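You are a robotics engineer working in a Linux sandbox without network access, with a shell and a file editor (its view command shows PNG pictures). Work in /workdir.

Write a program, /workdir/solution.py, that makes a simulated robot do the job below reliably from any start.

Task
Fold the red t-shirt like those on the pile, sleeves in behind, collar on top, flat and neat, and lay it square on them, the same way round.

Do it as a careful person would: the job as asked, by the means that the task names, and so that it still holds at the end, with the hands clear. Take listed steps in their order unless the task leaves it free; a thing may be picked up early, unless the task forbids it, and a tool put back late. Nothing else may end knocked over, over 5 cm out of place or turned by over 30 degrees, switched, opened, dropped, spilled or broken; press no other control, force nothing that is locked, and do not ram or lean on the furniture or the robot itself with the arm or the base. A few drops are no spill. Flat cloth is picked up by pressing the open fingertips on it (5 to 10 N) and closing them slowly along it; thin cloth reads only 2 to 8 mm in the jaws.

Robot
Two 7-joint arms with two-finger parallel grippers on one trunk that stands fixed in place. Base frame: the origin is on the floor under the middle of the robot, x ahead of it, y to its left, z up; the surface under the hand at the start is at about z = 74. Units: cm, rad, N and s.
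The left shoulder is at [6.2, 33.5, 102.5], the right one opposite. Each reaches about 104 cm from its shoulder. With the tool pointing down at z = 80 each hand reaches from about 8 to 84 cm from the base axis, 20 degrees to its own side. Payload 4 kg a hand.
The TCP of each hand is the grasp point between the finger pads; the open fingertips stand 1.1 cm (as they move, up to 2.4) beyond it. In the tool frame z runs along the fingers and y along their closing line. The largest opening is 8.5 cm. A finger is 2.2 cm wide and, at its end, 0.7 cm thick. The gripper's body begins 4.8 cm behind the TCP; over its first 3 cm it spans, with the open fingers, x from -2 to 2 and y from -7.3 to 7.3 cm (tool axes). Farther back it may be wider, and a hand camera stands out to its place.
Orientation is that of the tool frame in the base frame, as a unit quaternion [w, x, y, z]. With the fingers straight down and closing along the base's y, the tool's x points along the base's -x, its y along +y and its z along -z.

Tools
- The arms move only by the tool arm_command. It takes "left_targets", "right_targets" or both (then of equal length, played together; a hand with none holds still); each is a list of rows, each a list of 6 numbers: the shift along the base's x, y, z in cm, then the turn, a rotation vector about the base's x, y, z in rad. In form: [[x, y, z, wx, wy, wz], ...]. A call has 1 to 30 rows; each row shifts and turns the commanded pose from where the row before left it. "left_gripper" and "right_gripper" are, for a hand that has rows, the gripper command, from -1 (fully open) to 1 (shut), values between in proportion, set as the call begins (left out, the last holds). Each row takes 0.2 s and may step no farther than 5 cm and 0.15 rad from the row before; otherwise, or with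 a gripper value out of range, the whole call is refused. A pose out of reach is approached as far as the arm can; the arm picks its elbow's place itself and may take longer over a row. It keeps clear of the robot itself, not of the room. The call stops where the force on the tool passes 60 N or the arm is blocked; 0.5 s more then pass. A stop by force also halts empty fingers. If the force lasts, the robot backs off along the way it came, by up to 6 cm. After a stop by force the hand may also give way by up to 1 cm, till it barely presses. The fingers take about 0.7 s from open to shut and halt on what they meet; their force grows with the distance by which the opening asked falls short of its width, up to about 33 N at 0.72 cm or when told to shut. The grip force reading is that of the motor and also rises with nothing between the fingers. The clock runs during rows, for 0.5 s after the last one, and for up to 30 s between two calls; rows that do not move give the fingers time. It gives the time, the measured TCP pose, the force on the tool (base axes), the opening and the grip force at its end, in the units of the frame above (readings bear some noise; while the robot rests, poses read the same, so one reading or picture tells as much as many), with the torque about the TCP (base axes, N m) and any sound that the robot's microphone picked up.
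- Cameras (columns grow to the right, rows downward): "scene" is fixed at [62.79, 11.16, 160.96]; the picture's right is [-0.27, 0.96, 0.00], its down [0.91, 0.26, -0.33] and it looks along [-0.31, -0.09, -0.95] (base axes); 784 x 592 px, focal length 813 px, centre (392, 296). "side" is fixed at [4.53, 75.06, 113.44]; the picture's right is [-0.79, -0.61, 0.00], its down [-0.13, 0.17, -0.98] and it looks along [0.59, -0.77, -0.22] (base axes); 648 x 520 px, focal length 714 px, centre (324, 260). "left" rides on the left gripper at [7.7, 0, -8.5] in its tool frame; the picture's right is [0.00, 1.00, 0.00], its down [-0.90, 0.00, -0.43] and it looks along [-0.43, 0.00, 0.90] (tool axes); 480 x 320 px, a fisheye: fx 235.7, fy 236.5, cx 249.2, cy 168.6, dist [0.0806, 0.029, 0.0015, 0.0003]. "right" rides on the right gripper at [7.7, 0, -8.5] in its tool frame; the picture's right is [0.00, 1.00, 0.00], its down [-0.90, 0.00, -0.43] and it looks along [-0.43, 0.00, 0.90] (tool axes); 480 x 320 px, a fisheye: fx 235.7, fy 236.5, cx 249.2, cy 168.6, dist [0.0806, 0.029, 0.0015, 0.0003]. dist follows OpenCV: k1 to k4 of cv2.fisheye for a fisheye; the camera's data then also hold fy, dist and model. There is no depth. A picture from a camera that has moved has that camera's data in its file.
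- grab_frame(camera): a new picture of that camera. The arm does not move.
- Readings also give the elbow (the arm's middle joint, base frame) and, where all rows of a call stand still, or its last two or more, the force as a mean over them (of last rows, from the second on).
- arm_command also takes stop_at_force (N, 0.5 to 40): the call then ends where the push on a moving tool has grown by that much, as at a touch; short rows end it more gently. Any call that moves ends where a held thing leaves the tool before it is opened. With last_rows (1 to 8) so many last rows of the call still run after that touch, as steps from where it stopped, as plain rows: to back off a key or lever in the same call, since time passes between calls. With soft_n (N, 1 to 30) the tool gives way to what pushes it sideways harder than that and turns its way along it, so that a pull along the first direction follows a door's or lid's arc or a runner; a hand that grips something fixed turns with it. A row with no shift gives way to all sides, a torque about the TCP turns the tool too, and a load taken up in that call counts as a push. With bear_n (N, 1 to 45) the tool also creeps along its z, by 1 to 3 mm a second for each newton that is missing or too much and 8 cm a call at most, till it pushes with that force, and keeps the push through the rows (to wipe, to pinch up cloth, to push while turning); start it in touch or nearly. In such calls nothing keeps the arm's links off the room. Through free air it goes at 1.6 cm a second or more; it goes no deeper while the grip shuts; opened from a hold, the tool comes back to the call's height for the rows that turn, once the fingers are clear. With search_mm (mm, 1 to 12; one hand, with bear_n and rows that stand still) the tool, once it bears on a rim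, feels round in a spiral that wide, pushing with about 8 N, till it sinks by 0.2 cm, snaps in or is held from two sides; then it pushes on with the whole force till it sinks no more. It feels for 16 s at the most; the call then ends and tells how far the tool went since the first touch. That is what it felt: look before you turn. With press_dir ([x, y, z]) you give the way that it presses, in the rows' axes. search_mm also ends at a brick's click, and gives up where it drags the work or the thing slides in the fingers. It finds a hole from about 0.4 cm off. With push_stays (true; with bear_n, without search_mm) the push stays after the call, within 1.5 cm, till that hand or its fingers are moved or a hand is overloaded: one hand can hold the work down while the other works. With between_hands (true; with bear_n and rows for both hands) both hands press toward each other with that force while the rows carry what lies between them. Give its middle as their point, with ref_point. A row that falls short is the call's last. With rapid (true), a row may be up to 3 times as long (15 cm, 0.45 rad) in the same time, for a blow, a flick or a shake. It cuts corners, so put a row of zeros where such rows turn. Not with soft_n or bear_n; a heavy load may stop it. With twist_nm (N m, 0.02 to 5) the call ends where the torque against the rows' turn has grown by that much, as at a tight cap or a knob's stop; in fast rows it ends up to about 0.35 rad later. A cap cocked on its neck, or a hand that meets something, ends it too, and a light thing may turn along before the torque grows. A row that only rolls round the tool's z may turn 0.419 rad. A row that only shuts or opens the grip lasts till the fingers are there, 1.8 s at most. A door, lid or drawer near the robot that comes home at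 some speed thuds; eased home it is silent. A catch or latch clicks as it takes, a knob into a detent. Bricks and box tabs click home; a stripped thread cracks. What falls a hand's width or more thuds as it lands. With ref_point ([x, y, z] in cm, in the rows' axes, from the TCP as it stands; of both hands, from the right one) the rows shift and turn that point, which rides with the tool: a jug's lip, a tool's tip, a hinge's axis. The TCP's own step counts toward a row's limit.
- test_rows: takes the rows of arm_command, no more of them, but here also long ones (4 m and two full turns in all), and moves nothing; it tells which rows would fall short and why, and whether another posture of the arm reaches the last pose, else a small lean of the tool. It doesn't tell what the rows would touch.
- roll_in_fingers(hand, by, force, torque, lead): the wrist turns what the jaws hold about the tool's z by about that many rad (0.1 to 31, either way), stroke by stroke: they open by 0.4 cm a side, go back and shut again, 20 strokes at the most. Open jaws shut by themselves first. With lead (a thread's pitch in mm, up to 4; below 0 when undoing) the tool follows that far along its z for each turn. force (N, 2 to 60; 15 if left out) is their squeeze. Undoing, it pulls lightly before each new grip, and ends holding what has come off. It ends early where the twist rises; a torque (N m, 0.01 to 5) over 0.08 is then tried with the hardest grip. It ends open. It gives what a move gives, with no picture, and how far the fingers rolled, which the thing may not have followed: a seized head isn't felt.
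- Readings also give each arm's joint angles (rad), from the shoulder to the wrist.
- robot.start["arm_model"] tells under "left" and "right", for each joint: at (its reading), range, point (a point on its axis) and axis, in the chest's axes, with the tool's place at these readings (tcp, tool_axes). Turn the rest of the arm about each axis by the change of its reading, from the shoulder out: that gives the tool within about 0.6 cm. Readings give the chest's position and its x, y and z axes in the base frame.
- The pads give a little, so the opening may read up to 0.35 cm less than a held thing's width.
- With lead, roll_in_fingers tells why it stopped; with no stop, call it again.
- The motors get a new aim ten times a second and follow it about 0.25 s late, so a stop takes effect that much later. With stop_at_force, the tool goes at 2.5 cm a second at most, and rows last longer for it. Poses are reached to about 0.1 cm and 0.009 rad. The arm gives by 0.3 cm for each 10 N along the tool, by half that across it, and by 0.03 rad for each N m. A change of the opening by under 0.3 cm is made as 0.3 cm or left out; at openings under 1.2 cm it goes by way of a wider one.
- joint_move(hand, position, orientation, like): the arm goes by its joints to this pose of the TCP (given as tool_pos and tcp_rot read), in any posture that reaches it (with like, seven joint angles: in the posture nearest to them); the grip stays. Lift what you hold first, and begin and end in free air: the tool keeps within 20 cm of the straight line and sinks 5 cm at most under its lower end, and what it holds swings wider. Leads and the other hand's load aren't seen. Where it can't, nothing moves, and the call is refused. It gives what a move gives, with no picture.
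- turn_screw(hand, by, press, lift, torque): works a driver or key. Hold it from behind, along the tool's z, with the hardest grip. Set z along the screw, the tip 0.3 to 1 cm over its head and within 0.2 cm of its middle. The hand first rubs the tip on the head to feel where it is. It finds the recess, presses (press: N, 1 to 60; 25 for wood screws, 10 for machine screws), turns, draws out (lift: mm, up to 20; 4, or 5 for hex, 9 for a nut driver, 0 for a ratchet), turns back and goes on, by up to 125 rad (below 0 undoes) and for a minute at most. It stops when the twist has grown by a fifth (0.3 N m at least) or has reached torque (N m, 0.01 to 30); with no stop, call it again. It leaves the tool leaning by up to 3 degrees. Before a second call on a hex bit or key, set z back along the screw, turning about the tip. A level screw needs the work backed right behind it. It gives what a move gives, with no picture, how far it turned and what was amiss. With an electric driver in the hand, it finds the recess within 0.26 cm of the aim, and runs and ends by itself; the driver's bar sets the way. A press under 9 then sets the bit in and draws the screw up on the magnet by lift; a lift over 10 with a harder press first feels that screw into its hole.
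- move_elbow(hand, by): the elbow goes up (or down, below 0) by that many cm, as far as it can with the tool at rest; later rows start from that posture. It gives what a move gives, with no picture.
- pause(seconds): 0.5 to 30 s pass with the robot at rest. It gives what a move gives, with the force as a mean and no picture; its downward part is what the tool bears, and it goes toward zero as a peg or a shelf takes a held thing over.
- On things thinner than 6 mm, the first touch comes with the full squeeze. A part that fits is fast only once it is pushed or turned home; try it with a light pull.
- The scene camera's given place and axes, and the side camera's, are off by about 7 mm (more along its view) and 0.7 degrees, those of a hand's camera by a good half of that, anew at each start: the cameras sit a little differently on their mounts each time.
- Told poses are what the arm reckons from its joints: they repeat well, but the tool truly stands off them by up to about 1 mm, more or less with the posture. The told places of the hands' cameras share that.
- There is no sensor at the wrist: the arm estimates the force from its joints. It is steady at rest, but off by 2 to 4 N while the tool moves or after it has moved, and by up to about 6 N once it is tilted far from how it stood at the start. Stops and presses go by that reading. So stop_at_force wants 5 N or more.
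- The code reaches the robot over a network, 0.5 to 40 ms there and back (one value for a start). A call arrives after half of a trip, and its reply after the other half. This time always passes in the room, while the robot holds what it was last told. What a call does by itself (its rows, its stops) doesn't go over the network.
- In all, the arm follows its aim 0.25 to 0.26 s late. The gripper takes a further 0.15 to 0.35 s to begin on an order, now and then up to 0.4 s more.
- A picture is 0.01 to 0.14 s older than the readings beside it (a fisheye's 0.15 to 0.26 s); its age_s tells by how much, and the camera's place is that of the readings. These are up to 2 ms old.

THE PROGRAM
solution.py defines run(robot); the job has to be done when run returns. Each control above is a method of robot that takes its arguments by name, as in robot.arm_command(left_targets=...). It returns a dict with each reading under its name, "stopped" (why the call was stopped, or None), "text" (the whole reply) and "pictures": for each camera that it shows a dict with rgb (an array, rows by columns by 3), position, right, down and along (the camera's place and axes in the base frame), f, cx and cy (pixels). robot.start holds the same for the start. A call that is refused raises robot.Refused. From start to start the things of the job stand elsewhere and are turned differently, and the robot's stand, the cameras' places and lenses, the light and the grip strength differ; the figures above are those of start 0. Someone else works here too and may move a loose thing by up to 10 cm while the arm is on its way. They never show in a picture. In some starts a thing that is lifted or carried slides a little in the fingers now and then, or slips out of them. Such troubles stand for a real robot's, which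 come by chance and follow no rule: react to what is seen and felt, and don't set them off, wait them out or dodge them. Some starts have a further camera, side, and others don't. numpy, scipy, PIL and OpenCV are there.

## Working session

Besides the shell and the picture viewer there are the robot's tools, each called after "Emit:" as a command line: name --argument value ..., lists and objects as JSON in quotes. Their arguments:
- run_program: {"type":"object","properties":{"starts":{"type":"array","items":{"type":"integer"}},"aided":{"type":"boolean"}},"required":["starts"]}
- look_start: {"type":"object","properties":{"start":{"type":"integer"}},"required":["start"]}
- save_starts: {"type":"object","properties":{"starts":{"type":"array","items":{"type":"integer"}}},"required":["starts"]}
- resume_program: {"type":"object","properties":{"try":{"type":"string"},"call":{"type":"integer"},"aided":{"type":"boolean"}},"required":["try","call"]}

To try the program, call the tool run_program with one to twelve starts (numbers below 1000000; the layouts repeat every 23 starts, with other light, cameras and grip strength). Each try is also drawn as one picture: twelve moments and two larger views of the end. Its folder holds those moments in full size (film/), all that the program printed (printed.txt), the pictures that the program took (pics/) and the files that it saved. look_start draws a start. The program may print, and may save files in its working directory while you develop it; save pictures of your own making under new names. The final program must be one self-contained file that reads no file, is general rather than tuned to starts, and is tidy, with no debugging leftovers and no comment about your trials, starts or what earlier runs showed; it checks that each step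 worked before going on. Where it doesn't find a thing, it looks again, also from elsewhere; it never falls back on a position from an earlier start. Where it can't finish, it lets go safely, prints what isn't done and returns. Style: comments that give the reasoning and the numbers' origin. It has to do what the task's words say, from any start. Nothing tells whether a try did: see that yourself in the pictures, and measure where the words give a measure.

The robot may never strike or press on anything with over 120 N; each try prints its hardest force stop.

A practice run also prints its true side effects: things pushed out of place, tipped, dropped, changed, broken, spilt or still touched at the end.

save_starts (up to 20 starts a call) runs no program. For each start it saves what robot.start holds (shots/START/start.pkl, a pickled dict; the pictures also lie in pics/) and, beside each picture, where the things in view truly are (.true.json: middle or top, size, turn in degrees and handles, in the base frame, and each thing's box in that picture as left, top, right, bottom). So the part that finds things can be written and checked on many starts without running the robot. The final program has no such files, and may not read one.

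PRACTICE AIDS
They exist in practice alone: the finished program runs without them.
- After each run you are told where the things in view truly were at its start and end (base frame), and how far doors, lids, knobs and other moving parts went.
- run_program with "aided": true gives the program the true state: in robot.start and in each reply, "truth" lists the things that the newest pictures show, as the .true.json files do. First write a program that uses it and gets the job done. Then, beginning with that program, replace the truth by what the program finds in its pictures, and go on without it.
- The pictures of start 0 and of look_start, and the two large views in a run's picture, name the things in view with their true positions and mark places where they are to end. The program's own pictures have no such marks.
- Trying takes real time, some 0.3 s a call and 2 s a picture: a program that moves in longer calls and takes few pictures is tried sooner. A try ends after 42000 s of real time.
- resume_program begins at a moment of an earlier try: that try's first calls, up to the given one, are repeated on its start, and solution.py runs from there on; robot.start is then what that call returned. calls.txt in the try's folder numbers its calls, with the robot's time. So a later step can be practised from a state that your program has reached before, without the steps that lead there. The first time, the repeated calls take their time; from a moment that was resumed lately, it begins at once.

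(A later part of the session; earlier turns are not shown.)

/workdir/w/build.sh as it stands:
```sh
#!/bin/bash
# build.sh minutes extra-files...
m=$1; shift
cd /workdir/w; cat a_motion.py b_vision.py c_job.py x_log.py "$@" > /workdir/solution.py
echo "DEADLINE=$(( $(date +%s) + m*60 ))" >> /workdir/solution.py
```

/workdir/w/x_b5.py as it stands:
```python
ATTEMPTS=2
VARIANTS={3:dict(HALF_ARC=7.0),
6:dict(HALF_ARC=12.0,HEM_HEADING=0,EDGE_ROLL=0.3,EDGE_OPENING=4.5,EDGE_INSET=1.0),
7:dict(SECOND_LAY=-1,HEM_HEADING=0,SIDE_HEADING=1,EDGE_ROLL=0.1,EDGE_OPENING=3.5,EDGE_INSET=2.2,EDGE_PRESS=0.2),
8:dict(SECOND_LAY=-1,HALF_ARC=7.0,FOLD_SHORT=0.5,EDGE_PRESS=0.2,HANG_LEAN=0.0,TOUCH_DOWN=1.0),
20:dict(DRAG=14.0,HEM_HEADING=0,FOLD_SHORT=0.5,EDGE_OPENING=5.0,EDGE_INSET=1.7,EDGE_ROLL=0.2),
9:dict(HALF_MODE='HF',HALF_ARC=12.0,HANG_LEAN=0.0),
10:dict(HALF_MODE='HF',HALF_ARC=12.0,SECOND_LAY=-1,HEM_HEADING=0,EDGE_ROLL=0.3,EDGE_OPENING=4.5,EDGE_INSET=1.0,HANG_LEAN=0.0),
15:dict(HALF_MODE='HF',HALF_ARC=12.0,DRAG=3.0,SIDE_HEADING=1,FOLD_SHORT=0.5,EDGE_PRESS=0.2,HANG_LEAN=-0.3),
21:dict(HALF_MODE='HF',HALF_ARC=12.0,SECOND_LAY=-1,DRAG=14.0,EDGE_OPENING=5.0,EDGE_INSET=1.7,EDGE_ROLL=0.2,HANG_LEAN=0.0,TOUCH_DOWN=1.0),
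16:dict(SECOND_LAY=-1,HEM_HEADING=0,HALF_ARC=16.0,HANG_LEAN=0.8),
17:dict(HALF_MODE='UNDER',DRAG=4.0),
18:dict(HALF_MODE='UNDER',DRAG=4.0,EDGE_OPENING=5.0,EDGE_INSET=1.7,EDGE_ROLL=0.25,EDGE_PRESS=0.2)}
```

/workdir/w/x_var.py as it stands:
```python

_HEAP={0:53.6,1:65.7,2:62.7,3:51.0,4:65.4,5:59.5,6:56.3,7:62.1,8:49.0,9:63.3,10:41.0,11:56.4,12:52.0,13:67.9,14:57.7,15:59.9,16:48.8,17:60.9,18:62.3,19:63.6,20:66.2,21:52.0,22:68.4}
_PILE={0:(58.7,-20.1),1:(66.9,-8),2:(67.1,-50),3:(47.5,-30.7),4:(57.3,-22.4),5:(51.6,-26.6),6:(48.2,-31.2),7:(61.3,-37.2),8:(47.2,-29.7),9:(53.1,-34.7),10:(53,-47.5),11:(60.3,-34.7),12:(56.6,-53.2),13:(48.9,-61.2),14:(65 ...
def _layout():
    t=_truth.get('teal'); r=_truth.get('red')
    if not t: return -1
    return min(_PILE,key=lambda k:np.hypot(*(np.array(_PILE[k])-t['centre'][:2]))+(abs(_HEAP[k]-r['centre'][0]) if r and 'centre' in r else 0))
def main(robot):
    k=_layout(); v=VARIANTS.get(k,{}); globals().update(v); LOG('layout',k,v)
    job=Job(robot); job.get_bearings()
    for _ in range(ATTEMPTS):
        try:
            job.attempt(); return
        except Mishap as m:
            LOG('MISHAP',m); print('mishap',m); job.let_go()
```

```bash
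cd /workdir; cat w/a_motion.py w/b_vision.py w/x_log.py w/x_under.py
```

```text
import cv2
import numpy as np
from scipy.spatial.transform import Rotation

LEFT, RIGHT = "left", "right"
HANDS = (LEFT, RIGHT)
SIDE = {LEFT: 1, RIGHT: -1}
OTHER = {LEFT: RIGHT, RIGHT: LEFT}
UP = np.array([0.0, 0.0, 1.0])


class Mishap(Exception):
    """A step did not work as planned; the job goes on from a fresh look."""


# ---------------------------------------------------------------- plane geometry

def unit(a):
    return np.stack([np.cos(a), np.sin(a)], -1)


def angle(v):
    v = np.asarray(v)
    return np.arctan2(v[..., 1], v[..., 0])


def wrap(a):
    return (a + np.pi) % (2 * np.pi) - np.pi


def length(v):
    return np.linalg.norm(v, axis=-1)


def placed(place, points):
    """Points (u ahead, v to the left) of the frame place = (x, y, turn), in the base frame."""
    place, points = np.asarray(place, float), np.asarray(points, float)
    ahead, left = unit(place[..., 2]), unit(place[..., 2] + np.pi / 2)
    return place[..., :2] + points[..., :1] * ahead + points[..., 1:] * left


def seen_from(place, points):
    """The inverse of placed."""
    d = np.asarray(points, float) - place[:2]
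    return np.stack([d @ unit(place[2]), d @ unit(place[2] + np.pi / 2)], -1)


def lattice(us, vs):
    return np.stack(np.meshgrid(us, vs, indexing="ij"), -1)


def along_line(points, step):
    """Evenly spaced points along a polyline."""
    points = np.asarray(points, float)
    run = np.r_[0, np.cumsum(length(np.diff(points, axis=0)))]
    at = np.arange(0, run[-1], step)
    return np.stack([np.interp(at, run, column) for column in points.T], -1)


# ---------------------------------------------------------------- the arms
# A pose is (x, y, z, heading, lean x, lean y): the place of the shut fingertips, the compass
# direction of the camera's side of the hand, and how far the fingers point away from straight down.

SHOULDER = {hand: np.array([6.2, 33.4 * SIDE[hand], 102.5]) for hand in HANDS}
UPPER_ARM, FOREARM, HAND_LENGTH = 42.1, 31.45, 33.35    # from the joints of the arm model
TIP = 2.4                                               # shut fingertips beyond the TCP
CAMERA = np.array([7.7, 0.0, -8.5 - TIP])               # from the fingertips, in tool axes
WIDE_OPEN = 8.5


def tool_axes(pose):
    c, s = unit(pose[3])
    straight_down = np.array([[c, s, 0], [s, -c, 0], [0, 0, -1.0]])
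    return Rotation.from_rotvec([pose[5], -pose[4], 0]).as_matrix() @ straight_down


def bearing(hand, point):
    return angle(np.asarray(point)[..., :2] - SHOULDER[hand][:2])


def raised(pose, by):
    return pose + np.array([0, 0, by, 0, 0, 0])


def stretch(hand, point, lean):
    """Distance from shoulder to wrist (73.5 with a straight elbow) for each lean vector."""
    tilt = length(lean)[..., None]
    fingers = np.concatenate([lean * np.sinc(tilt / np.pi), -np.cos(tilt)], -1)
    return length(point - HAND_LENGTH * fingers - SHOULDER[hand])


def in_air(hand, xy, z, heading, lean=(0.0, 0.0)):
    """The pose at a point with the given lean, changed along the arm as little as reach allows."""
    point, extra = np.r_[xy, z], np.arange(-0.9, 1.8, 0.01)
    leans = lean + extra[:, None] * unit(bearing(hand, xy))
    need = stretch(hand, point, leans)
    beyond = np.maximum(need - max(69.0, need.min() + 0.6), 0) + np.maximum(33 - need, 0)
    return np.r_[point, heading, leans[np.argmin(beyond + np.abs(extra))]]


def facing_out(hand, xy, heading):
    """Of the two headings along a line, the one that points away from the shoulder."""
    out = bearing(hand, xy)
    return out + (heading - out + np.pi / 2) % np.pi - np.pi / 2


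def on_cloth(hand, xy, z, heading, opening, roll=0.0):
    """The pose that sets the open fingertips down at height z, or None if out of reach.

    Both tips touch only if the hand leans square to its closing line, so at a far point the
    heading gives way toward the arm's own bearing. With a roll, the outer finger is the lower one.
    """
    short = np.interp(opening, [0, 2, 4, 6], [0, 0.05, 0.23, 0.55])    # open fingers are shorter
    z += (opening / 2 + 0.35) * np.sin(roll) - short
    for share, most in ((0, 0.6), (0.25, 0.6), (0.5, 0.6), (0.75, 0.7), (1, 1.1)):
        turned = heading + share * (bearing(hand, xy) - heading)
        ahead, inward = unit(turned), unit(turned - SIDE[hand] * np.pi / 2)
        for tilt in np.arange(0, most, 0.02):
            # A leaning finger, 2.2 cm wide, stands on its rear corner.
            point = np.r_[xy + 0.5 * min(1, 4 * tilt) * ahead, z + 1.1 * np.sin(tilt)]
            lean = tilt * ahead + roll * inward
            if max(stretch(hand, point + dz * UP, lean) for dz in (0, 3)) < 71:
                return np.r_[point, turned, lean]
    return None


class Arms:
    """Moves the hands through poses and keeps track of where they were sent."""

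    def __init__(self, robot):
        self.robot, self.reading = robot, robot.start
        self.aim = {hand: self.unwound(hand) for hand in HANDS}
        self.mount = {hand: np.zeros(6) for hand in HANDS}

    def unwound(self, hand):
        """The measured pose; the last joint tells which way round its heading is wound."""
        wound = -SIDE[hand] * self.reading[hand + "_joint angles"][6]
        return self.measured(hand, bearing(hand, self.reading[hand + "_tool_pos"]) + wound)

    def untangle(self):
        """An arm whose shoulder is turned round backward soon meets its limits: turn it forward."""
        for hand in HANDS:
            if abs(self.reading[hand + "_joint angles"][0]) > 1.5:
                pose = np.r_[SHOULDER[hand] + (40, 0, 4), 0, 0, 0]
                turn = np.roll(Rotation.from_matrix(tool_axes(pose)).as_quat(), 1)
                self.reading = self.robot.joint_move(hand=hand, position=(pose[:3] + TIP * UP).tolist(),
                                                     orientation=turn.tolist(), like=[0, 0.35, 0, 1.45, 0, 1.4, 0])
                self.aim[hand] = self.unwound(hand)

    def measured(self, hand, heading):
        axes = Rotation.from_quat(np.roll(self.reading[hand + "_tcp_rot"], -1)).as_matrix()
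        fingers = axes[:, 2]
        lean = unit(angle(fingers)) * np.arccos(np.clip(-fingers[2], -1, 1))
        upright = Rotation.from_rotvec([-lean[1], lean[0], 0]).apply(axes[:, 0])
        tip = self.reading[hand + "_tool_pos"] + TIP * fingers
        return np.r_[tip, heading + wrap(angle(upright) - heading), lean]

    def opening(self, hand):
        return self.reading[hand + "_gripper_width"]

    @staticmethod
    def rows(start, end, count):
        poses = np.linspace(start, end, count + 1)
        axes = np.array([tool_axes(pose) for pose in poses])
        shifts = np.diff(poses[:, :3] - TIP * axes[:, :, 2], axis=0)
        turns = Rotation.from_matrix(axes[1:] @ axes[:-1].transpose(0, 2, 1)).as_rotvec()
        return np.hstack([shifts, turns])

    def move(self, paths, opening=None, **options):
        """Takes each hand through its list of poses, all in step; opening is set at the start."""
        rows, sent = {hand: [] for hand in paths}, {hand: [self.aim[hand]] for hand in paths}
        for poses in zip(*paths.values()):
            count = 1
            while True:
                leg = {h: self.rows(sent[h][-1], pose, count) for h, pose in zip(paths, poses)}
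                every = np.vstack(list(leg.values()))
                excess = max(length(every[:, :3]).max() / 4.95, length(every[:, 3:]).max() / 0.148)
                if excess <= 1:
                    break
                count = max(count + 1, int(count * excess))
            for hand, pose in zip(paths, poses):
                rows[hand] += leg[hand].tolist()
                sent[hand] += list(np.linspace(sent[hand][-1], pose, count + 1)[1:])
        total = len(sent[hand]) - 1
        if opening is not None:
            options.update({hand + "_gripper": 1 - 2 * opening / WIDE_OPEN for hand in paths})
        for first in range(0, total, 30):
            last = min(first + 30, total)
            targets = {hand + "_targets": rows[hand][first:last] for hand in paths}
            self.reading = self.robot.arm_command(**targets, **options)
            trouble = self.reading["stopped"] or ("out of reach" in self.reading["text"] and "out of reach")
            for hand in paths:
                goal = sent[hand][last]
                reached = self.measured(hand, (sent[hand][first][3] + goal[3]) / 2)
                if length(reached[:3] - goal[:3]) > 2:
                    trouble = trouble or "the %s hand fell short" % hand
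            for hand in paths:
                passed = np.array(sent[hand][first:last + 1])
                nearest = passed[np.argmin(length(passed[:, :3] - self.reading[hand + "_tool_pos"]))]
                self.aim[hand] = self.measured(hand, nearest[3]) if trouble else passed[-1]
            if trouble:
                raise Mishap(trouble)

    def picture(self, hand):
        """A picture by this hand's camera, with balls that cover the other arm."""
        shot = dict(self.robot.grab_frame(camera=hand)["pictures"][hand], hand=hand)
        pose = self.aim[OTHER[hand]]
        axes = tool_axes(pose)
        limb = [pose[:3] - 4 * axes[:, 2], pose[:3] - HAND_LENGTH * axes[:, 2],
                self.reading[OTHER[hand] + "_elbow"], SHOULDER[OTHER[hand]]]
        shot["balls"] = [(point, 7.5) for point in along_line(limb, 7)] + [(pose[:3] + axes @ CAMERA, 5)]
        return remounted(shot, self.mount[hand])


# ---------------------------------------------------------------- seeing

def resample(shot, points):
    """A fisheye picture's colours at these points, and how well it sees each (0: not at all)."""
    rays = (points - shot["position"]).astype(np.float32)
    x, y, z = (rays @ np.float32(shot[axis]) for axis in CAMERA_AXES)
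    off_axis = np.hypot(x, y) + 1e-6
    theta = np.arctan2(off_axis, z)
    scale = theta * np.polyval(np.r_[shot["dist"][::-1], 1].astype(np.float32), theta ** 2) / off_axis
    col = np.float32(shot["cx"] + shot["f"] * scale * x)
    row = np.float32(shot["cy"] + shot["fy"] * scale * y)
    rgb = cv2.remap(np.ascontiguousarray(shot["rgb"][..., :3]), col, row, cv2.INTER_LINEAR)
    # The hand's own fingers fill the picture from 25 rows under its centre on.
    border = np.minimum(np.minimum(col, shot["rgb"].shape[1] - 1 - col), np.minimum(row, shot["cy"] + 22 - row))
    distance = length(rays)
    weight = np.clip(border / 12, 0, 1) * (rays[..., 2] / distance) ** 4 * (30 / distance) ** 2
    for centre, radius in shot["balls"]:
        to_ball = np.float32(centre - shot["position"])
        nearest = np.clip(rays @ to_ball / distance, 0, distance)
        weight[to_ball @ to_ball - 2 * nearest * (rays @ to_ball) / distance + nearest ** 2 < radius ** 2] = 0
    return rgb, weight


def chroma(rgb):
    """log(R/G) and log(G/B): these stay the same in light and shade."""
    return -np.diff(np.log(np.float32(rgb) + 4), axis=-1)


def redness(rgb):
    """1 for the shirt, 0 for all else. log(RB/G^2) is about 0.6 for red and 0 or less for wood."""
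    tint = chroma(rgb)
    return np.clip((np.minimum(tint[..., 0] - tint[..., 1], tint[..., 0] - 0.2) - 0.1) / 0.3, 0, 1)


def disc(radius):
    return cv2.getStructuringElement(cv2.MORPH_ELLIPSE, (2 * int(radius) + 1,) * 2)


CAMERA_AXES = ("right", "down", "along")


def remounted(shot, error):
    """The picture's data with the camera shifted (cm) and turned (rad) along its own axes."""
    axes = np.array([shot[name] for name in CAMERA_AXES])
    turned = Rotation.from_rotvec(error[3:] @ axes).apply(axes)
    return dict(shot, position=shot["position"] + error[:3] @ axes, **dict(zip(CAMERA_AXES, turned)))


def mount_errors(shots, points, bare, cell):
    """The error of each hand camera's mount: that which makes the grain of the bare table fall
    on the same places in all pictures. Least squares, from coarse to fine."""
    expected = np.tile([0.4, 0.4, 0.4, 0.006, 0.006, 0.006], 2)     # 4 mm and 0.35 degrees
    errors = np.zeros(12)
    for blur in np.array([0.8, 0.8, 0.8, 0.5, 0.5, 0.5, 0.3, 0.3, 0.3]) / cell:
        grains, weights, slopes = [], [], []
        for shot in shots:
            own = slice(0, 6) if shot["hand"] == LEFT else slice(6, 12)
            shot = remounted(shot, errors[own])
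            rgb, weight = resample(shot, points)
            light, valid = np.log(rgb.sum(-1, dtype=np.float32) + 30), np.float32(bare & (weight > 0))
            fine, coarse = (cv2.GaussianBlur(light * valid, (0, 0), s) / (cv2.GaussianBlur(valid, (0, 0), s) + 1e-6)
                            for s in (blur, 2 * blur))
            grain, weight = fine - coarse, np.sqrt(weight) * cv2.erode(valid, disc(3 * blur))
            # How the grain at each point changes if the ray to it shifts or turns with the camera.
            rays, (dx, dy) = (points - shot["position"])[::2, ::2], np.array(np.gradient(grain, cell))[:, ::2, ::2]
            change = np.dstack([-dx, -dy, (dx * rays[..., 0] + dy * rays[..., 1]) / rays[..., 2]])
            axes = np.array([shot[name] for name in CAMERA_AXES])
            slope = np.zeros(dx.shape + (12,))
            slope[..., own] = np.dstack([change @ axes.T, np.cross(rays, change) @ axes.T])
            grains.append(grain[::2, ::2, None]), weights.append(weight[::2, ::2, None]), slopes.append(slope)
        weights = np.array(weights)
        both = np.concatenate([slopes, grains], -1)
        both -= (both * weights).sum(0) / (weights.sum(0) + 1e-9)
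        # Shadows and glints differ between the pictures, and count less.
        rows = (both * np.sqrt(weights / (1 + (both[..., 12:] / 0.01) ** 2)))[weights[..., 0] > 0] / 0.05
        normal = rows.T @ rows
        errors -= np.linalg.solve(normal[:12, :12] + np.diag(expected ** -2.0), normal[:12, 12] + errors / expected ** 2)
    return {LEFT: errors[:6], RIGHT: errors[6:]}


class TopView:
    """Several pictures thrown onto the level z and merged, as if seen from straight above."""

    def __init__(self, shots, centre, half, z, cell=0.2):
        self.cell, self.z, self.origin = cell, z, np.asarray(centre[:2], float) - half
        steps = np.arange(0, 2 * half, cell)
        self.xy = self.origin + lattice(steps, steps)
        points = np.dstack([self.xy, np.full(self.xy.shape[:2], z)])
        self.layers = [resample(shot, points) for shot in shots]
        self.weight = sum(weight for _, weight in self.layers)

    def merged(self, score):
        return sum(score(rgb) * weight for rgb, weight in self.layers) / (self.weight + 1e-9)

    def at(self, image, points):
        """The image's values at points of the base frame."""
        index = np.rint((np.asarray(points) - self.origin) / self.cell).astype(int)
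        index = np.clip(index, 0, image.shape[0] - 1)
        return image[index[..., 0], index[..., 1]]

    def shape(self, mask, thinnest=0.4):
        """The largest patch of a mask, or None if there is none."""
        mask = cv2.morphologyEx(np.uint8(mask), cv2.MORPH_OPEN, disc(thinnest / self.cell))
< truncated lines 318-364 >
...outline - np.roll(self.outline, k, 0)))
        around = np.max([np.roll(turn, shift) for shift in range(-k, k + 1)], 0)
        return np.flatnonzero((turn >= around) & (turn > least))

    def inside_of(self, tip, by):
        """The point `by` in from a tip, toward the middle of the cloth round it, and that direction."""
        near = tip + lattice(*[np.arange(-4, 4.1, 0.25)] * 2).reshape(-1, 2)
        near = near[(length(near - tip) < 4) & (self.depth(near) > 0)]
        inward = angle(near.mean(0) - tip)
        return tip + by * unit(inward), inward

    def fit(self, border, place, shift, turn):
        """The place, near the given one, that lays the border on the outline, and the mean misfit."""
        for _ in range(4):
            steps = np.linspace(-1, 1, 13)
            grid = np.stack(np.meshgrid(shift * steps, shift * steps, turn * steps), -1).reshape(-1, 3)
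            points = placed((place + grid)[:, None], border)
            # Beyond 2 cm a point belongs to some other edge, and must not pull.
            misfit = np.minimum(np.abs(self.depth(points)), 2).mean(1) + 1e-3 * length(grid[:, :2])
            place = place + grid[np.argmin(misfit)]
            shift, turn = shift / 3, turn / 3
        return place, misfit.min()


class Box:
    """A rectangle on the table: its place (middle and direction) and size."""

    def __init__(self, place, long, wide):
        self.place, self.long, self.wide = place, long, wide

    def distance(self, points):
        """How far points lie outside it (below 0: inside)."""
        beyond = np.abs(seen_from(self.place, points)) - (self.long / 2, self.wide / 2)
        return length(np.maximum(beyond, 0)) + np.minimum(beyond.max(-1), 0)


def find_table_and_pile(view, shirt):
    """The table top as a Box, and the patch on it that is neither wood nor red (or None)."""
    tint = np.dstack([view.merged(lambda rgb: chroma(rgb)[..., k]) for k in (0, 1)])
    wood = np.median(tint[(length(view.xy - shirt.middle) < 35) & (view.weight > 0)], axis=0)
    warmth = tint @ wood / (wood @ wood)
    light = view.merged(lambda rgb: np.log(rgb.sum(-1) + 30.0))
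    dyed = (length(tint - warmth[..., None].clip(0, 1) * wood) > 0.3) & (view.weight > 0)
    plain = (view.weight > 0) & (cv2.dilate(np.uint8(dyed), disc(3 / view.cell)) == 0)
    # Going out from the shirt in each direction, the table ends at the first long straight line
    # across which colour and brightness jump: by 0.4 or more, where planks and shadows give 0.25.
    out, across, turns = np.arange(4, 120, 0.5), np.arange(-30, 30.1, 2), np.radians(np.arange(360))
    edges = []
    for turn in turns:
        points = placed(np.r_[shirt.middle, turn], lattice(out, across))
        warm, bright, known = (view.at(image, points) for image in (warmth, light, plain))
        jump = (warm[:-4] - warm[4:] + np.abs(bright[:-4] - bright[4:])) * (known[:-4] & known[4:])
        line = np.percentile(jump, 40, axis=1)
        first = np.argmax(line >= min(0.35, 0.9 * line.max()))
        at = first + np.argmax(line[first:first + 5])
        edges.append((out[at + 2], np.minimum(jump[at], 1).mean()) if line[at] > 0.15 else (out[-1], 0))
    edges = np.array(edges).reshape(4, 90, 2)
    best = np.argmax(edges[..., 1].sum(0))
    ahead, left, behind, right = edges[:, best, 0]
    middle = placed(np.r_[shirt.middle, turns[best]], ((ahead - behind) / 2, (left - right) / 2))
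    table = Box(np.r_[middle, turns[best]], ahead + behind, left + right)
    other = (length(tint - wood) > 0.3) & (view.weight > 0) & (table.distance(view.xy) < -2) & (shirt.signed < -1)
    return table, view.shape(other & dyed, thinnest=4) or view.shape(other, thinnest=6)


def folded_outline(long, wide):
    """A folded shirt round its middle. The shoulders slope by 2 cm and the neck dips by 1.1."""
    u, v = long / 2, wide / 2
    half = [(-u, 0), (0.5 - u, v - 1.2), (2 - u, v - 0.6), (u - 2, v), (u - 1, 6.2), (u, 5.1), (u - 0.8, 2.8), (u - 1.1, 0)]
    return along_line(half + [(a, -b) for a, b in half[-2::-1]], 0.7)


class Folded(Box):
    """The box of a folded shirt, directed toward its collar."""

    def __init__(self, shape):
        self.shape = shape
        square = np.radians(cv2.minAreaRect(np.float32(shape.outline))[2])
        fits = []
        for turn in square + np.arange(4) * np.pi / 2:
            place = np.r_[shape.middle, wrap(turn)]
            own = seen_from(place, shape.outline)
            place[:2] = placed(place, (own.min(0) + own.max(0)) / 2)
            size = np.ptp(own, axis=0)
            fits.append((*shape.fit(folded_outline(*size), place, 1.0, 0.1), size))
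        fits.sort(key=lambda fit: fit[1])
        self.place, self.misfit, (self.long, self.wide) = fits[0]
        self.sure = fits[1][1] / fits[0][1]


# The red shirt laid flat, measured in pictures of it.
SHIRT_LENGTH = 43.0     # hem to the collar's tips
SHIRT_WIDTH = 30.5


def find_hem(shirt, toward_collar=None):
    """The hem's left and right corner if it lies free: a straight edge of the shirt's width
    between two corners, with cloth behind it and none beside it. Otherwise None."""
    best, outline = (1.7, None), shirt.outline
    corners = shirt.corners()
    for i in corners:
        for j in corners:
            span = length(outline[j] - outline[i])
            count = (j - i) % len(outline)
            if not 23 < span < 34 or count * shirt.STEP > 1.25 * span:
                continue
            place = np.r_[outline[j], angle(outline[j] - outline[i]) + np.pi / 2]
            bow = np.abs(seen_from(place, np.roll(outline, -i, 0)[:count])[:, 0]).max()
            behind = shirt.depth(placed(place, lattice(np.arange(3, 14), np.linspace(3, span - 3, 12)))) > 0
            beside = shirt.depth(placed(place, lattice(np.arange(0, 7), [-6, -4, span + 4, span + 6]))) > 0
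            doubt = bow / 2.5 + 8 * (1 - behind.mean()) + 3 * beside.mean() + abs(span - SHIRT_WIDTH + 1) / 5
            if toward_collar is not None:
                doubt += 0.6 * abs(wrap(place[2] - toward_collar))
            if doubt < best[0]:
                best = (doubt, (outline[i], outline[j]))
    find_hem.doubt = best[0]
    return best[1]


def seam_strength(view, curve, places):
    """For each place of a curve, how much darker the cloth is on it than 0.6 cm to either side."""
    brightness = cv2.GaussianBlur(view.merged(lambda rgb: np.log(rgb.sum(-1) + 12.0)), (0, 0), 0.15 / view.cell)
    normal = unit(angle(np.gradient(curve, axis=0)) + np.pi / 2)
    on, inner, outer = (view.at(brightness, placed(places[:, None], curve + k * normal)) for k in (0, -0.6, 0.6))
    return np.clip(np.minimum(inner, outer) - on, -0.04, 0.04).mean(1)


def find_neck(view, guess):
    """The front neckline's place (midway between the collar's tips) near a guess, and how
    clearly it stands out from the plain cloth, in standard deviations."""
    arc = np.linspace(-1.25, 1.25, 31)
    curve = np.stack([-5.6 * np.cos(arc), 5.7 * np.sin(arc)], -1)
    grid = np.stack(np.meshgrid(np.arange(-2.5, 2.6, 0.2), np.arange(-4, 4.1, 0.2), [0]), -1).reshape(-1, 3)
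    places = np.c_[placed(guess, grid[:, :2]), guess[2] + grid[:, 2]]
    strength = seam_strength(view, curve, places)
    spread = 1.5 * np.median(np.abs(strength - np.median(strength)))
    return places[np.argmax(strength)], (strength.max() - np.median(strength)) / spread


# ======== development logging
import time, traceback, json
_log=open('log.txt','a'); _n=[0]; _truth={}; _t0=time.time()
def LOG(*a):
    _log.write(' '.join(str(np.round(x,2).tolist()) if isinstance(x,(np.ndarray,float,np.floating)) else str(x) for x in a)+'\n'); _log.flush()
def DRAW(name,view,shape=None,pts=(),lines=()):
    im=sum(rgb*w[...,None] for rgb,w in view.layers)/(view.weight[...,None]+1e-9)
    im=np.ascontiguousarray(np.uint8(im)[::-1,::-1,::-1]); n=im.shape[0]
    px=lambda p: tuple(int(round(v)) for v in (n-1-(np.asarray(p)[:2]-view.origin)/view.cell)[::-1])
    for sh in ([] if shape is None else shape if isinstance(shape,list) else [shape]):
        for p in sh.outline[::2]: cv2.circle(im,px(p),0,(0,255,255),-1)
    for p in pts: cv2.circle(im,px(p),3,(255,0,0),1)
    for l in lines:
        for p in l: cv2.circle(im,px(p),0,(255,255,255),-1)
    _n[0]+=1; cv2.imwrite('d%02d_%s.png'%(_n[0],name),im)
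def _wrap(cls,name,before=None,after=None):
    f=getattr(cls,name)
    def g(self,*a,**k):
        if before: before(self,*a,**k)
        r=f(self,*a,**k)
        if after: after(self,r,*a,**k)
        return r
    setattr(cls,name,g)
def _red():
    t=_truth.get('red'); return '' if not t else 'TRUTH c%s n%s open %s top %s'%(t['own_corners'],t['neck'],t['lies_open'],t['top_z'])
def SCENE(s,name):
    for cam in ('scene','side'):
        if cam in s.arms.robot.start['pictures']:
            im=s.arms.robot.grab_frame(camera=cam)['pictures'][cam]['rgb']; _n[0]+=1; cv2.imwrite('d%02d_%s_%s.jpg'%(_n[0],name,cam),np.ascontiguousarray(im[...,2::-1]))
def _note(s,**k):
    LOG('   =',*[x for a,v in k.items() for x in (a,np.array(v))],_red())
    if 'front' in k: DRAW('neck',s.close)
    if 'hanging' in k or 'down' in k or 'size' in k or 'lo' in k or 'edges' in k: SCENE(s,next(iter(k)))
Job.note=_note
for _m in ('survey','draw_out','lay_by_corners','lay_by_hem','fold_side','fold_in_half','lay_on_pile','look_at_result'):
    _wrap(Job,_m,before=(lambda m:lambda s,*a,**k:LOG('##',m,'t',s.arms.reading['time'],'real',round(time.time()-_t0)))(_m))
_wrap(Job,'survey',after=lambda s,r:DRAW('survey',s.shirt.view,[s.shirt],[r]))
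_wrap(Job,'feel_height',after=lambda s,r,*a:LOG('height',r,a[0]))
_wrap(Job,'calibrate',after=lambda s,r,*a:LOG('mount',*[s.arms.mount[h]*[1,1,1,57,57,57] for h in HANDS]))
def _pile(s,r,*a):
    p=s.pile; t=_truth.get('teal'); DRAW('pile',p.shape.view,p.shape,lines=[placed(p.place,folded_outline(p.long,p.wide))])
    LOG('pile',p.place,p.long,p.wide,'misfit',p.misfit,'sure',p.sure,*(('err',seen_from(np.r_[t['centre'][:2],np.radians(t['yaw']+90)],p.place[:2]),np.degrees(wrap(p.place[2]-np.radians(t['yaw']+90)))) if t else ()))
_wrap(Job,'look_at_pile',after=_pile)
_wrap(Job,'look_at_shirt',after=lambda s,r,*a,**k:(DRAW('shirt',r.view,r),LOG('shirt area',r.area,_red())))
_wrap(Job,'best_place',after=lambda s,r,*a,**k:LOG('place',r,'cost',s.plan_cost))
_wrap(Job,'pinch',before=lambda s,g,*a,**k:(DRAW('pinch',s.shirt.view,s.shirt,[p for p,_ in g.values()]),LOG('pinch',*[x for h,(p,a) in g.items() for x in (h,p,a)],_red())),
      after=lambda s,r,g,*a,**k:LOG('   got',*[(s.arms.opening(h),s.arms.reading[h+'_gripper_force']) for h in g]))
_wrap(Job,'check_unmoved',after=lambda s,r,*a:LOG('   unmoved',s.wrong))
_wrap(Job,'look_at_result',after=lambda s,r:(LOG(json.dumps(_truth)),DRAW('result',s.shirt.view,s.shirt,lines=[placed(s.pile.place,folded_outline(s.pile.long,s.pile.wide))])))
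_fh=find_hem
def find_hem(*a):
    r=_fh(*a); LOG('hem',None if r is None else np.array(r),'doubt',find_hem.doubt); return r
class _Late(BaseException): pass
class _Spy:
    def __init__(s,robot): s.r=robot; s.start=robot.start; s.Refused=robot.Refused; s.t=robot.start['time']; s.see(robot.start)
    def see(s,r):
        for t in r.get('truth',[]) or []:
            for k in ('red','teal','grey'):
                if k+' t-shirt' in t['name']: _truth[k]=t
    def grab_frame(s,**a):
        r=s.r.grab_frame(**a); s.see(r); return r
    def __getattr__(s,n): return getattr(s.r,n)
    def joint_move(s,**a):
        r=s.r.joint_move(**a); h=a['hand']; LOG('joint_move',r['time'],r['stopped'],r[h+'_tool_pos'],r[h+'_joint angles']); s.t=r['time']; return r
    def arm_command(s,**a):
        if time.time()>DEADLINE: raise _Late()
        t=time.time(); r=s.r.arm_command(**a); hs=[h for h in HANDS if h+'_targets' in a]
        LOG(f"  t={r['time']} dt={r['time']-s.t:.1f} rows={len(a[hs[0]+'_targets'])} real={time.time()-t:.0f}",r['stopped'] or '',*[f"{h[0].upper()} {r[h+'_tool_pos']} F{r[h+'_force']} w={r[h+'_gripper_width']} g={r[h+'_gripper_force']} J{np.round(r[h+'_joint angles'],1).tolist()}".replace(', ',',') for h in hs])
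        s.t=r['time']
        for l in r['text'].split('\n'):
            if l and not any(l.startswith(x) for x in ('time','left_','right_','chest','left joints','right joints')): LOG('      !',l)
        if 'out of reach' in r['text']: LOG('      !!',r['text'].replace('\n',' | '))
        return r
_run=run
def run(robot):
    try:
        spy=_Spy(robot); main(spy)
    except _Late: LOG('LATE'); print('LATE')
    except Exception: LOG(traceback.format_exc()); print(traceback.format_exc()[-400:])
    LOG('END real',round(time.time()-_t0))
def main(robot): _run(robot)

# ======== variant II: face up, under-folds, waist lay
FOLD_LIFT=16.0; MID_FORWARD=0.0
def _under(self,hem):
    outline=[(-HALF,16),(0,17),(10,24),(HALF+DRAG/2,9)]
    place=self.best_place(outline+[(u,-v) for u,v in outline[::-1]],[pair(-20,13.5),pair(20+DRAG,13.5,42),pair(-1,8)],[((HALF-4,v),(1.5-HALF,v),0) for v in (9,-9)])
    along_hem=angle(hem[0]-hem[1])
    self.pinch({h:(self.shirt.inside_of(c,2.4)[0],along_hem+np.pi/2) for h,c in shared_out(hem).items()})
    span=self.span()+np.clip((27-self.span())/2,0,1); top=self.across(place,20+DRAG,span,42.5)
    self.carry([self.halfway(top,0.02,span-0.5,3),self.halfway(top,0.5,span-0.5,28),top,self.across(place,-16.5,span,3.5),self.across(place,-20,span,LET_GO)])
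    self.let_go(); self.look_at_shirt(place[:2])
    back,misfit=self.fitted(place+(0,0,np.pi)); self.note(place=back,misfit=misfit,front=self.shows_front(back))
    line=self.pile.wide/2; folded=[]
    for side in (-1,1):
        ahead,outward=unit(back[2]),side*unit(back[2]+np.pi/2); middle=placed(back,(0,side*line))
        ends=shared_out([self.shirt.edge(middle,s*ahead)-1.9*s*ahead for s in (1,-1)])
        self.pinch({h:(xy,back[2]) for h,xy in ends.items()})
        self.carry([(*(ends[h]+out*outward for h in HANDS),z) for out,z in ((-1,2.5),(1-FOLD_LIFT,FOLD_LIFT),(-1.5,LET_GO+1.5),(0,LET_GO))])
        self.let_go(); folded.append(side); self.look_at_shirt(back[:2],level=0.7)
        back,misfit=self.fitted(back,folded,line); self.note(place=back,misfit=misfit,edges=[self.edges_at(back,u) for u in (19,10,0,-10,-17)])
    place=np.r_[back[:2],wrap(back[2]+np.pi)]; own=seen_from(place,self.shirt.outline); upper=self.pile.long
    here=self.pinch_edges(place,own[:,0].max()-upper); span,top,pile=self.span(),self.pile_top-self.table_z,self.pile.place
    self.carry([self.across(here,0,span,3),self.across(here,MID_FORWARD,span,upper+top+1),self.across(pile,upper/2+1.5,span,top+upper+1)],roll=EDGE_ROLL)
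    self.note(hanging=1)
    self.carry([self.across(pile,upper/2+1,span,top+upper-3),self.across(pile,3.5-upper/2,span,top+3.5),self.across(pile,1-upper/2,span,top+LET_GO+0.7)],roll=EDGE_ROLL)
    self.note(down=1); self.let_go(EDGE_OPENING)
_fold=Job.fold
Job.fold=lambda s,hem:_under(s,hem) if HALF_MODE=='UNDER' else _fold(s,hem)
```

```bash
cd /workdir; w/build.sh 85 x_var.py x_under.py x_b5.py; python3 -c "import ast;ast.parse(open('solution.py').read())"
```

```text
(no output)
```

Emit:
run_program --starts '[3,6,7,8,9,10,15,16,17,18,20,21]' --aided true

```text
start 3: the program ran to its end; ended at 210 s after 135 calls; force stops 0; side effects: none; picture: runs/012_start3/film.png
truly, at the start (base frame, cm): red t-shirt middle [51.0, -0.8, 76.6], its own corners (two of the hem, then the upper outer ends) [[52.8, -1.4, 74.1], [49.3, 4.3, 74.1], [47.1, 7.8, 74.5], [57.8, -8.0, 74.1]], the middle of its top edge [50.8, 10.7, 74.1], 24% lying open; folded teal t-shirt middle [47.5, -30.7, 77.1], turned -92.0 degrees; folded grey t-shirt middle [48.5, -30.6, 75.0], turned -95.0 degrees
truly, at the end (base frame, cm): red t-shirt middle [57.9, 5.4, 75.0], its own corners (two of the hem, then the upper outer ends) [[79.1, -3.1, 76.0], [69.6, -14.1, 75.1], [43.1, 4.8, 76.2], [57.5, 17.5, 74.7]], the middle of its top edge [43.1, 18.8, 74.2], 56% lying open; folded teal t-shirt middle [47.5, -30.7, 77.1], turned -92.0 degrees; folded grey t-shirt middle [48.5, -30.6, 75.0], turned -95.0 degrees
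LATE

start 6: the program ran to its end; ended at 201 s after 127 calls; force stops 0; side effects: wash tee is still touched; picture: runs/012_start6/film.png
truly, at the start (base frame, cm): red t-shirt middle [56.3, 5.4, 76.6], its own corners (two of the hem, then the upper outer ends) [[58.1, 4.8, 74.1], [54.4, 10.4, 74.1], [52.1, 13.9, 74.5], [63.3, -1.7, 74.1]], the middle of its top edge [55.7, 16.8, 74.1], 24% lying open; folded teal t-shirt middle [48.2, -31.2, 77.1], turned -61.0 degrees; folded grey t-shirt middle [48.9, -30.7, 75.0], turned -64.0 degrees
truly, at the end (base frame, cm): red t-shirt middle [57.6, 2.7, 74.8], its own corners (two of the hem, then the upper outer ends) [[72.9, 1.7, 76.8], [60.5, -14.2, 75.4], [39.3, -6.6, 74.0], [54.0, 12.5, 74.9]], the middle of its top edge [44.7, 16.7, 74.2], 64% lying open; folded grey t-shirt middle [48.9, -30.7, 75.0], turned -64.0 degrees; folded teal t-shirt middle [48.2, -31.2, 77.1], turned -61.0 degrees
LATE

start 7: the program ran to its end; ended at 200 s after 129 calls; force stops 0; side effects: none; picture: runs/012_start7/film.png
truly, at the start (base frame, cm): red t-shirt middle [62.1, -3.6, 76.6], its own corners (two of the hem, then the upper outer ends) [[64.0, -4.0, 74.1], [59.9, 1.3, 74.1], [57.2, 4.5, 74.5], [69.6, -10.0, 74.1]], the middle of its top edge [60.6, 7.8, 74.1], 24% lying open; folded teal t-shirt middle [61.3, -37.2, 77.1], turned -69.0 degrees; folded grey t-shirt middle [62.1, -36.3, 75.0], turned -71.0 degrees
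truly, at the end (base frame, cm): red t-shirt middle [73.8, -2.8, 75.8], its own corners (two of the hem, then the upper outer ends) [[81.6, -1.8, 74.6], [69.9, -16.0, 74.2], [76.0, -11.1, 78.2], [79.6, 5.5, 74.1]], the middle of its top edge [75.8, -0.5, 78.1], 23% lying open; folded teal t-shirt middle [61.3, -37.2, 77.1], turned -69.0 degrees; folded grey t-shirt middle [62.1, -36.3, 75.0], turned -71.0 degrees
LATE

start 8: the program ran to its end; ended at 197 s after 130 calls; force stops 0; side effects: wash tee is still touched; picture: runs/012_start8/film.png
truly, at the start (base frame, cm): red t-shirt middle [49.0, 16.3, 76.6], its own corners (two of the hem, then the upper outer ends) [[50.7, 15.6, 74.1], [47.5, 21.4, 74.1], [45.4, 25.1, 74.5], [55.4, 8.7, 74.1]], the middle of its top edge [49.3, 27.8, 74.1], 24% lying open; folded teal t-shirt middle [47.2, -29.7, 77.1], turned -96.0 degrees; folded grey t-shirt middle [48.2, -30.0, 75.0], turned -99.0 degrees
truly, at the end (base frame, cm): red t-shirt middle [68.6, -3.0, 75.4], its own corners (two of the hem, then the upper outer ends) [[77.8, -3.0, 75.2], [72.4, -11.2, 75.2], [68.0, -11.6, 75.3], [69.8, -5.7, 75.2]], the middle of its top edge [68.5, -1.2, 77.3], 21% lying open; folded grey t-shirt middle [48.2, -30.0, 75.0], turned -99.0 degrees; folded teal t-shirt middle [47.2, -29.7, 77.1], turned -96.0 degrees
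LATE

start 9: the program ran to its end; ended at 187 s after 129 calls; force stops 0; side effects: wash tee is still touched; picture: runs/012_start9/film.png
truly, at the start (base frame, cm): red t-shirt middle [63.3, -2.2, 76.6], its own corners (two of the hem, then the upper outer ends) [[64.7, -3.5, 74.1], [63.8, 3.2, 74.1], [63.2, 7.3, 74.5], [66.5, -11.5, 74.1]], the middle of its top edge [67.8, 8.4, 74.1], 24% lying open; folded teal t-shirt middle [53.1, -34.7, 77.1], turned -102.0 degrees; folded grey t-shirt middle [54.1, -34.8, 75.0], turned -105.0 degrees
truly, at the end (base frame, cm): red t-shirt middle [59.0, 8.0, 75.6], its own corners (two of the hem, then the upper outer ends) [[61.4, 15.1, 79.5], [51.6, 4.1, 77.1], [58.4, 11.1, 75.5], [60.9, 6.2, 75.7]], the middle of its top edge [53.2, 15.1, 74.2], 21% lying open; folded grey t-shirt middle [54.1, -34.8, 75.0], turned -105.0 degrees; folded teal t-shirt middle [53.1, -34.7, 77.1], turned -102.0 degrees
LATE

start 10: the program ran to its end; ended at 198 s after 132 calls; force stops 0; side effects: none; picture: runs/012_start10/film.png
truly, at the start (base frame, cm): red t-shirt middle [41.0, -0.2, 76.6], its own corners (two of the hem, then the upper outer ends) [[42.4, -1.6, 74.1], [41.6, 5.1, 74.1], [41.0, 9.2, 74.5], [44.1, -9.6, 74.1]], the middle of its top edge [45.6, 10.3, 74.1], 24% lying open; folded teal t-shirt middle [53.0, -47.5, 77.1], turned -56.0 degrees; folded grey t-shirt middle [53.4, -47.0, 75.0], turned -58.0 degrees
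truly, at the end (base frame, cm): red t-shirt middle [42.7, 7.4, 75.5], its own corners (two of the hem, then the upper outer ends) [[37.3, 20.0, 75.1], [33.6, 14.5, 75.5], [41.3, 8.7, 76.6], [46.4, 8.5, 75.5]], the middle of its top edge [36.4, 14.2, 74.2], 24% lying open
LATE

start 15: the program ran to its end; ended at 205 s after 129 calls; force stops 0; side effects: none; picture: runs/012_start15/film.png
truly, at the start (base frame, cm): red t-shirt middle [59.9, 17.1, 76.6], its own corners (two of the hem, then the upper outer ends) [[61.8, 16.7, 74.1], [57.6, 21.9, 74.1], [55.0, 25.2, 74.5], [67.5, 10.7, 74.1]], the middle of its top edge [58.3, 28.5, 74.1], 24% lying open; folded teal t-shirt middle [43.6, -25.9, 77.1], turned -82.0 degrees; folded grey t-shirt middle [44.8, -24.9, 75.0], turned -85.0 degrees
truly, at the end (base frame, cm): red t-shirt middle [47.4, 11.8, 76.3], its own corners (two of the hem, then the upper outer ends) [[46.3, 21.3, 78.2], [38.0, 5.7, 77.3], [45.5, 13.5, 76.3], [51.3, 11.6, 74.8]], the middle of its top edge [40.9, 21.8, 74.2], 21% lying open; folded teal t-shirt middle [43.6, -25.9, 77.1], turned -82.0 degrees; folded grey t-shirt middle [44.8, -24.9, 75.0], turned -85.0 degrees
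LATE

start 16: the program ran to its end; ended at 218 s after 151 calls; force stops 0; side effects: wash tee is still touched; picture: runs/012_start16/film.png
truly, at the start (base frame, cm): red t-shirt middle [48.8, -16.9, 76.6], its own corners (two of the hem, then the upper outer ends) [[50.7, -17.4, 74.1], [46.6, -12.1, 74.1], [44.0, -8.7, 74.5], [56.3, -23.4, 74.1]], the middle of its top edge [47.4, -5.5, 74.1], 24% lying open; folded teal t-shirt middle [54.8, -57.4, 77.1], turned -62.0 degrees; folded grey t-shirt middle [55.4, -57.0, 75.0], turned -64.0 degrees
truly, at the end (base frame, cm): red t-shirt middle [48.3, -51.5, 86.5], its own corners (two of the hem, then the upper outer ends) [[55.5, -38.0, 74.7], [54.3, -48.9, 80.5], [52.3, -57.0, 90.4], [51.6, -52.8, 92.4]], the middle of its top edge [44.4, -54.5, 90.8], 18% lying open; folded teal t-shirt middle [54.8, -57.4, 77.1], turned -62.0 degrees; folded grey t-shirt middle [55.4, -57.0, 75.0], turned -64.0 degrees
mishap out of reach
LATE

start 17: the program ran to its end; ended at 195 s after 131 calls; force stops 0; side effects: wash tee is still touched; picture: runs/012_start17/film.png
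truly, at the start (base frame, cm): red t-shirt middle [60.9, 1.7, 76.6], its own corners (two of the hem, then the upper outer ends) [[62.8, 1.3, 74.1], [58.6, 6.5, 74.1], [56.0, 9.8, 74.5], [68.5, -4.6, 74.1]], the middle of its top edge [59.3, 13.1, 74.1], 24% lying open; folded teal t-shirt middle [52.3, -29.2, 77.1], turned -70.0 degrees; folded grey t-shirt middle [53.1, -28.2, 75.0], turned -73.0 degrees
truly, at the end (base frame, cm): red t-shirt middle [64.2, -24.4, 88.3], its own corners (two of the hem, then the upper outer ends) [[54.8, -20.7, 81.1], [63.5, -37.4, 81.5], [66.3, -33.0, 82.0], [63.6, -16.6, 84.4]], the middle of its top edge [72.7, -23.1, 79.4], 22% lying open; folded teal t-shirt middle [52.2, -29.2, 77.1], turned -70.0 degrees; folded grey t-shirt middle [53.1, -28.2, 75.0], turned -73.0 degrees
LATE

start 18: the program ran to its end; ended at 204 s after 137 calls; force stops 0; side effects: none; picture: runs/012_start18/film.png
truly, at the start (base frame, cm): red t-shirt middle [62.3, -3.7, 76.6], its own corners (two of the hem, then the upper outer ends) [[64.2, -4.0, 74.1], [59.7, 0.9, 74.1], [56.8, 4.0, 74.5], [70.3, -9.5, 74.1]], the middle of its top edge [59.9, 7.5, 74.1], 24% lying open; folded teal t-shirt middle [58.9, -37.6, 77.1], turned -61.0 degrees; folded grey t-shirt middle [59.5, -37.1, 75.0], turned -63.0 degrees
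truly, at the end (base frame, cm): red t-shirt middle [57.1, -36.2, 79.2], its own corners (two of the hem, then the upper outer ends) [[59.0, -25.6, 76.6], [65.7, -42.1, 78.4], [68.6, -38.2, 78.4], [60.5, -27.5, 78.2]], the middle of its top edge [66.9, -28.7, 78.6], 36% lying open; folded teal t-shirt middle [58.9, -37.6, 77.1], turned -61.0 degrees; folded grey t-shirt middle [59.5, -37.1, 75.0], turned -63.0 degrees
LATE

start 20: the program ran to its end; ended at 206 s after 142 calls; force stops 0; side effects: wash tee is still touched; picture: runs/012_start20/film.png
truly, at the start (base frame, cm): red t-shirt middle [66.2, -0.4, 76.6], its own corners (two of the hem, then the upper outer ends) [[67.9, -1.4, 74.1], [65.5, 4.9, 74.1], [64.0, 8.8, 74.5], [71.5, -8.8, 74.1]], the middle of its top edge [68.1, 10.9, 74.1], 24% lying open; folded teal t-shirt middle [58.5, -35.3, 77.1], turned -74.0 degrees; folded grey t-shirt middle [59.5, -34.2, 75.0], turned -77.0 degrees
truly, at the end (base frame, cm): red t-shirt middle [67.4, 2.0, 75.1], its own corners (two of the hem, then the upper outer ends) [[82.1, -5.8, 77.3], [74.7, -11.4, 77.4], [60.5, 3.8, 75.0], [63.0, 7.8, 75.6]], the middle of its top edge [52.7, 14.6, 74.5], 40% lying open; folded grey t-shirt middle [59.5, -34.2, 75.0], turned -77.0 degrees; folded teal t-shirt middle [58.5, -35.3, 77.1], turned -74.0 degrees
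LATE

start 21: the program ran to its end; ended at 195 s after 130 calls; force stops 0; side effects: wash tee is still touched; picture: runs/012_start21/film.png
truly, at the start (base frame, cm): red t-shirt middle [52.0, -8.0, 76.6], its own corners (two of the hem, then the upper outer ends) [[53.7, -8.8, 74.1], [50.5, -2.9, 74.1], [48.5, 0.8, 74.5], [58.3, -15.6, 74.1]], the middle of its top edge [52.4, 3.5, 74.1], 24% lying open; folded teal t-shirt middle [45.1, -38.9, 77.1], turned -82.0 degrees; folded grey t-shirt middle [46.3, -37.9, 75.0], turned -85.0 degrees
truly, at the end (base frame, cm): red t-shirt middle [43.6, -4.6, 75.6], its own corners (two of the hem, then the upper outer ends) [[36.8, -2.8, 77.8], [46.1, -11.2, 77.7], [41.8, -4.8, 75.8], [39.5, 2.6, 74.1]], the middle of its top edge [37.0, -10.4, 74.2], 21% lying open; folded grey t-shirt middle [46.3, -37.9, 75.0], turned -85.0 degrees; folded teal t-shirt middle [45.1, -38.9, 77.1], turned -82.0 degrees
LATE
```

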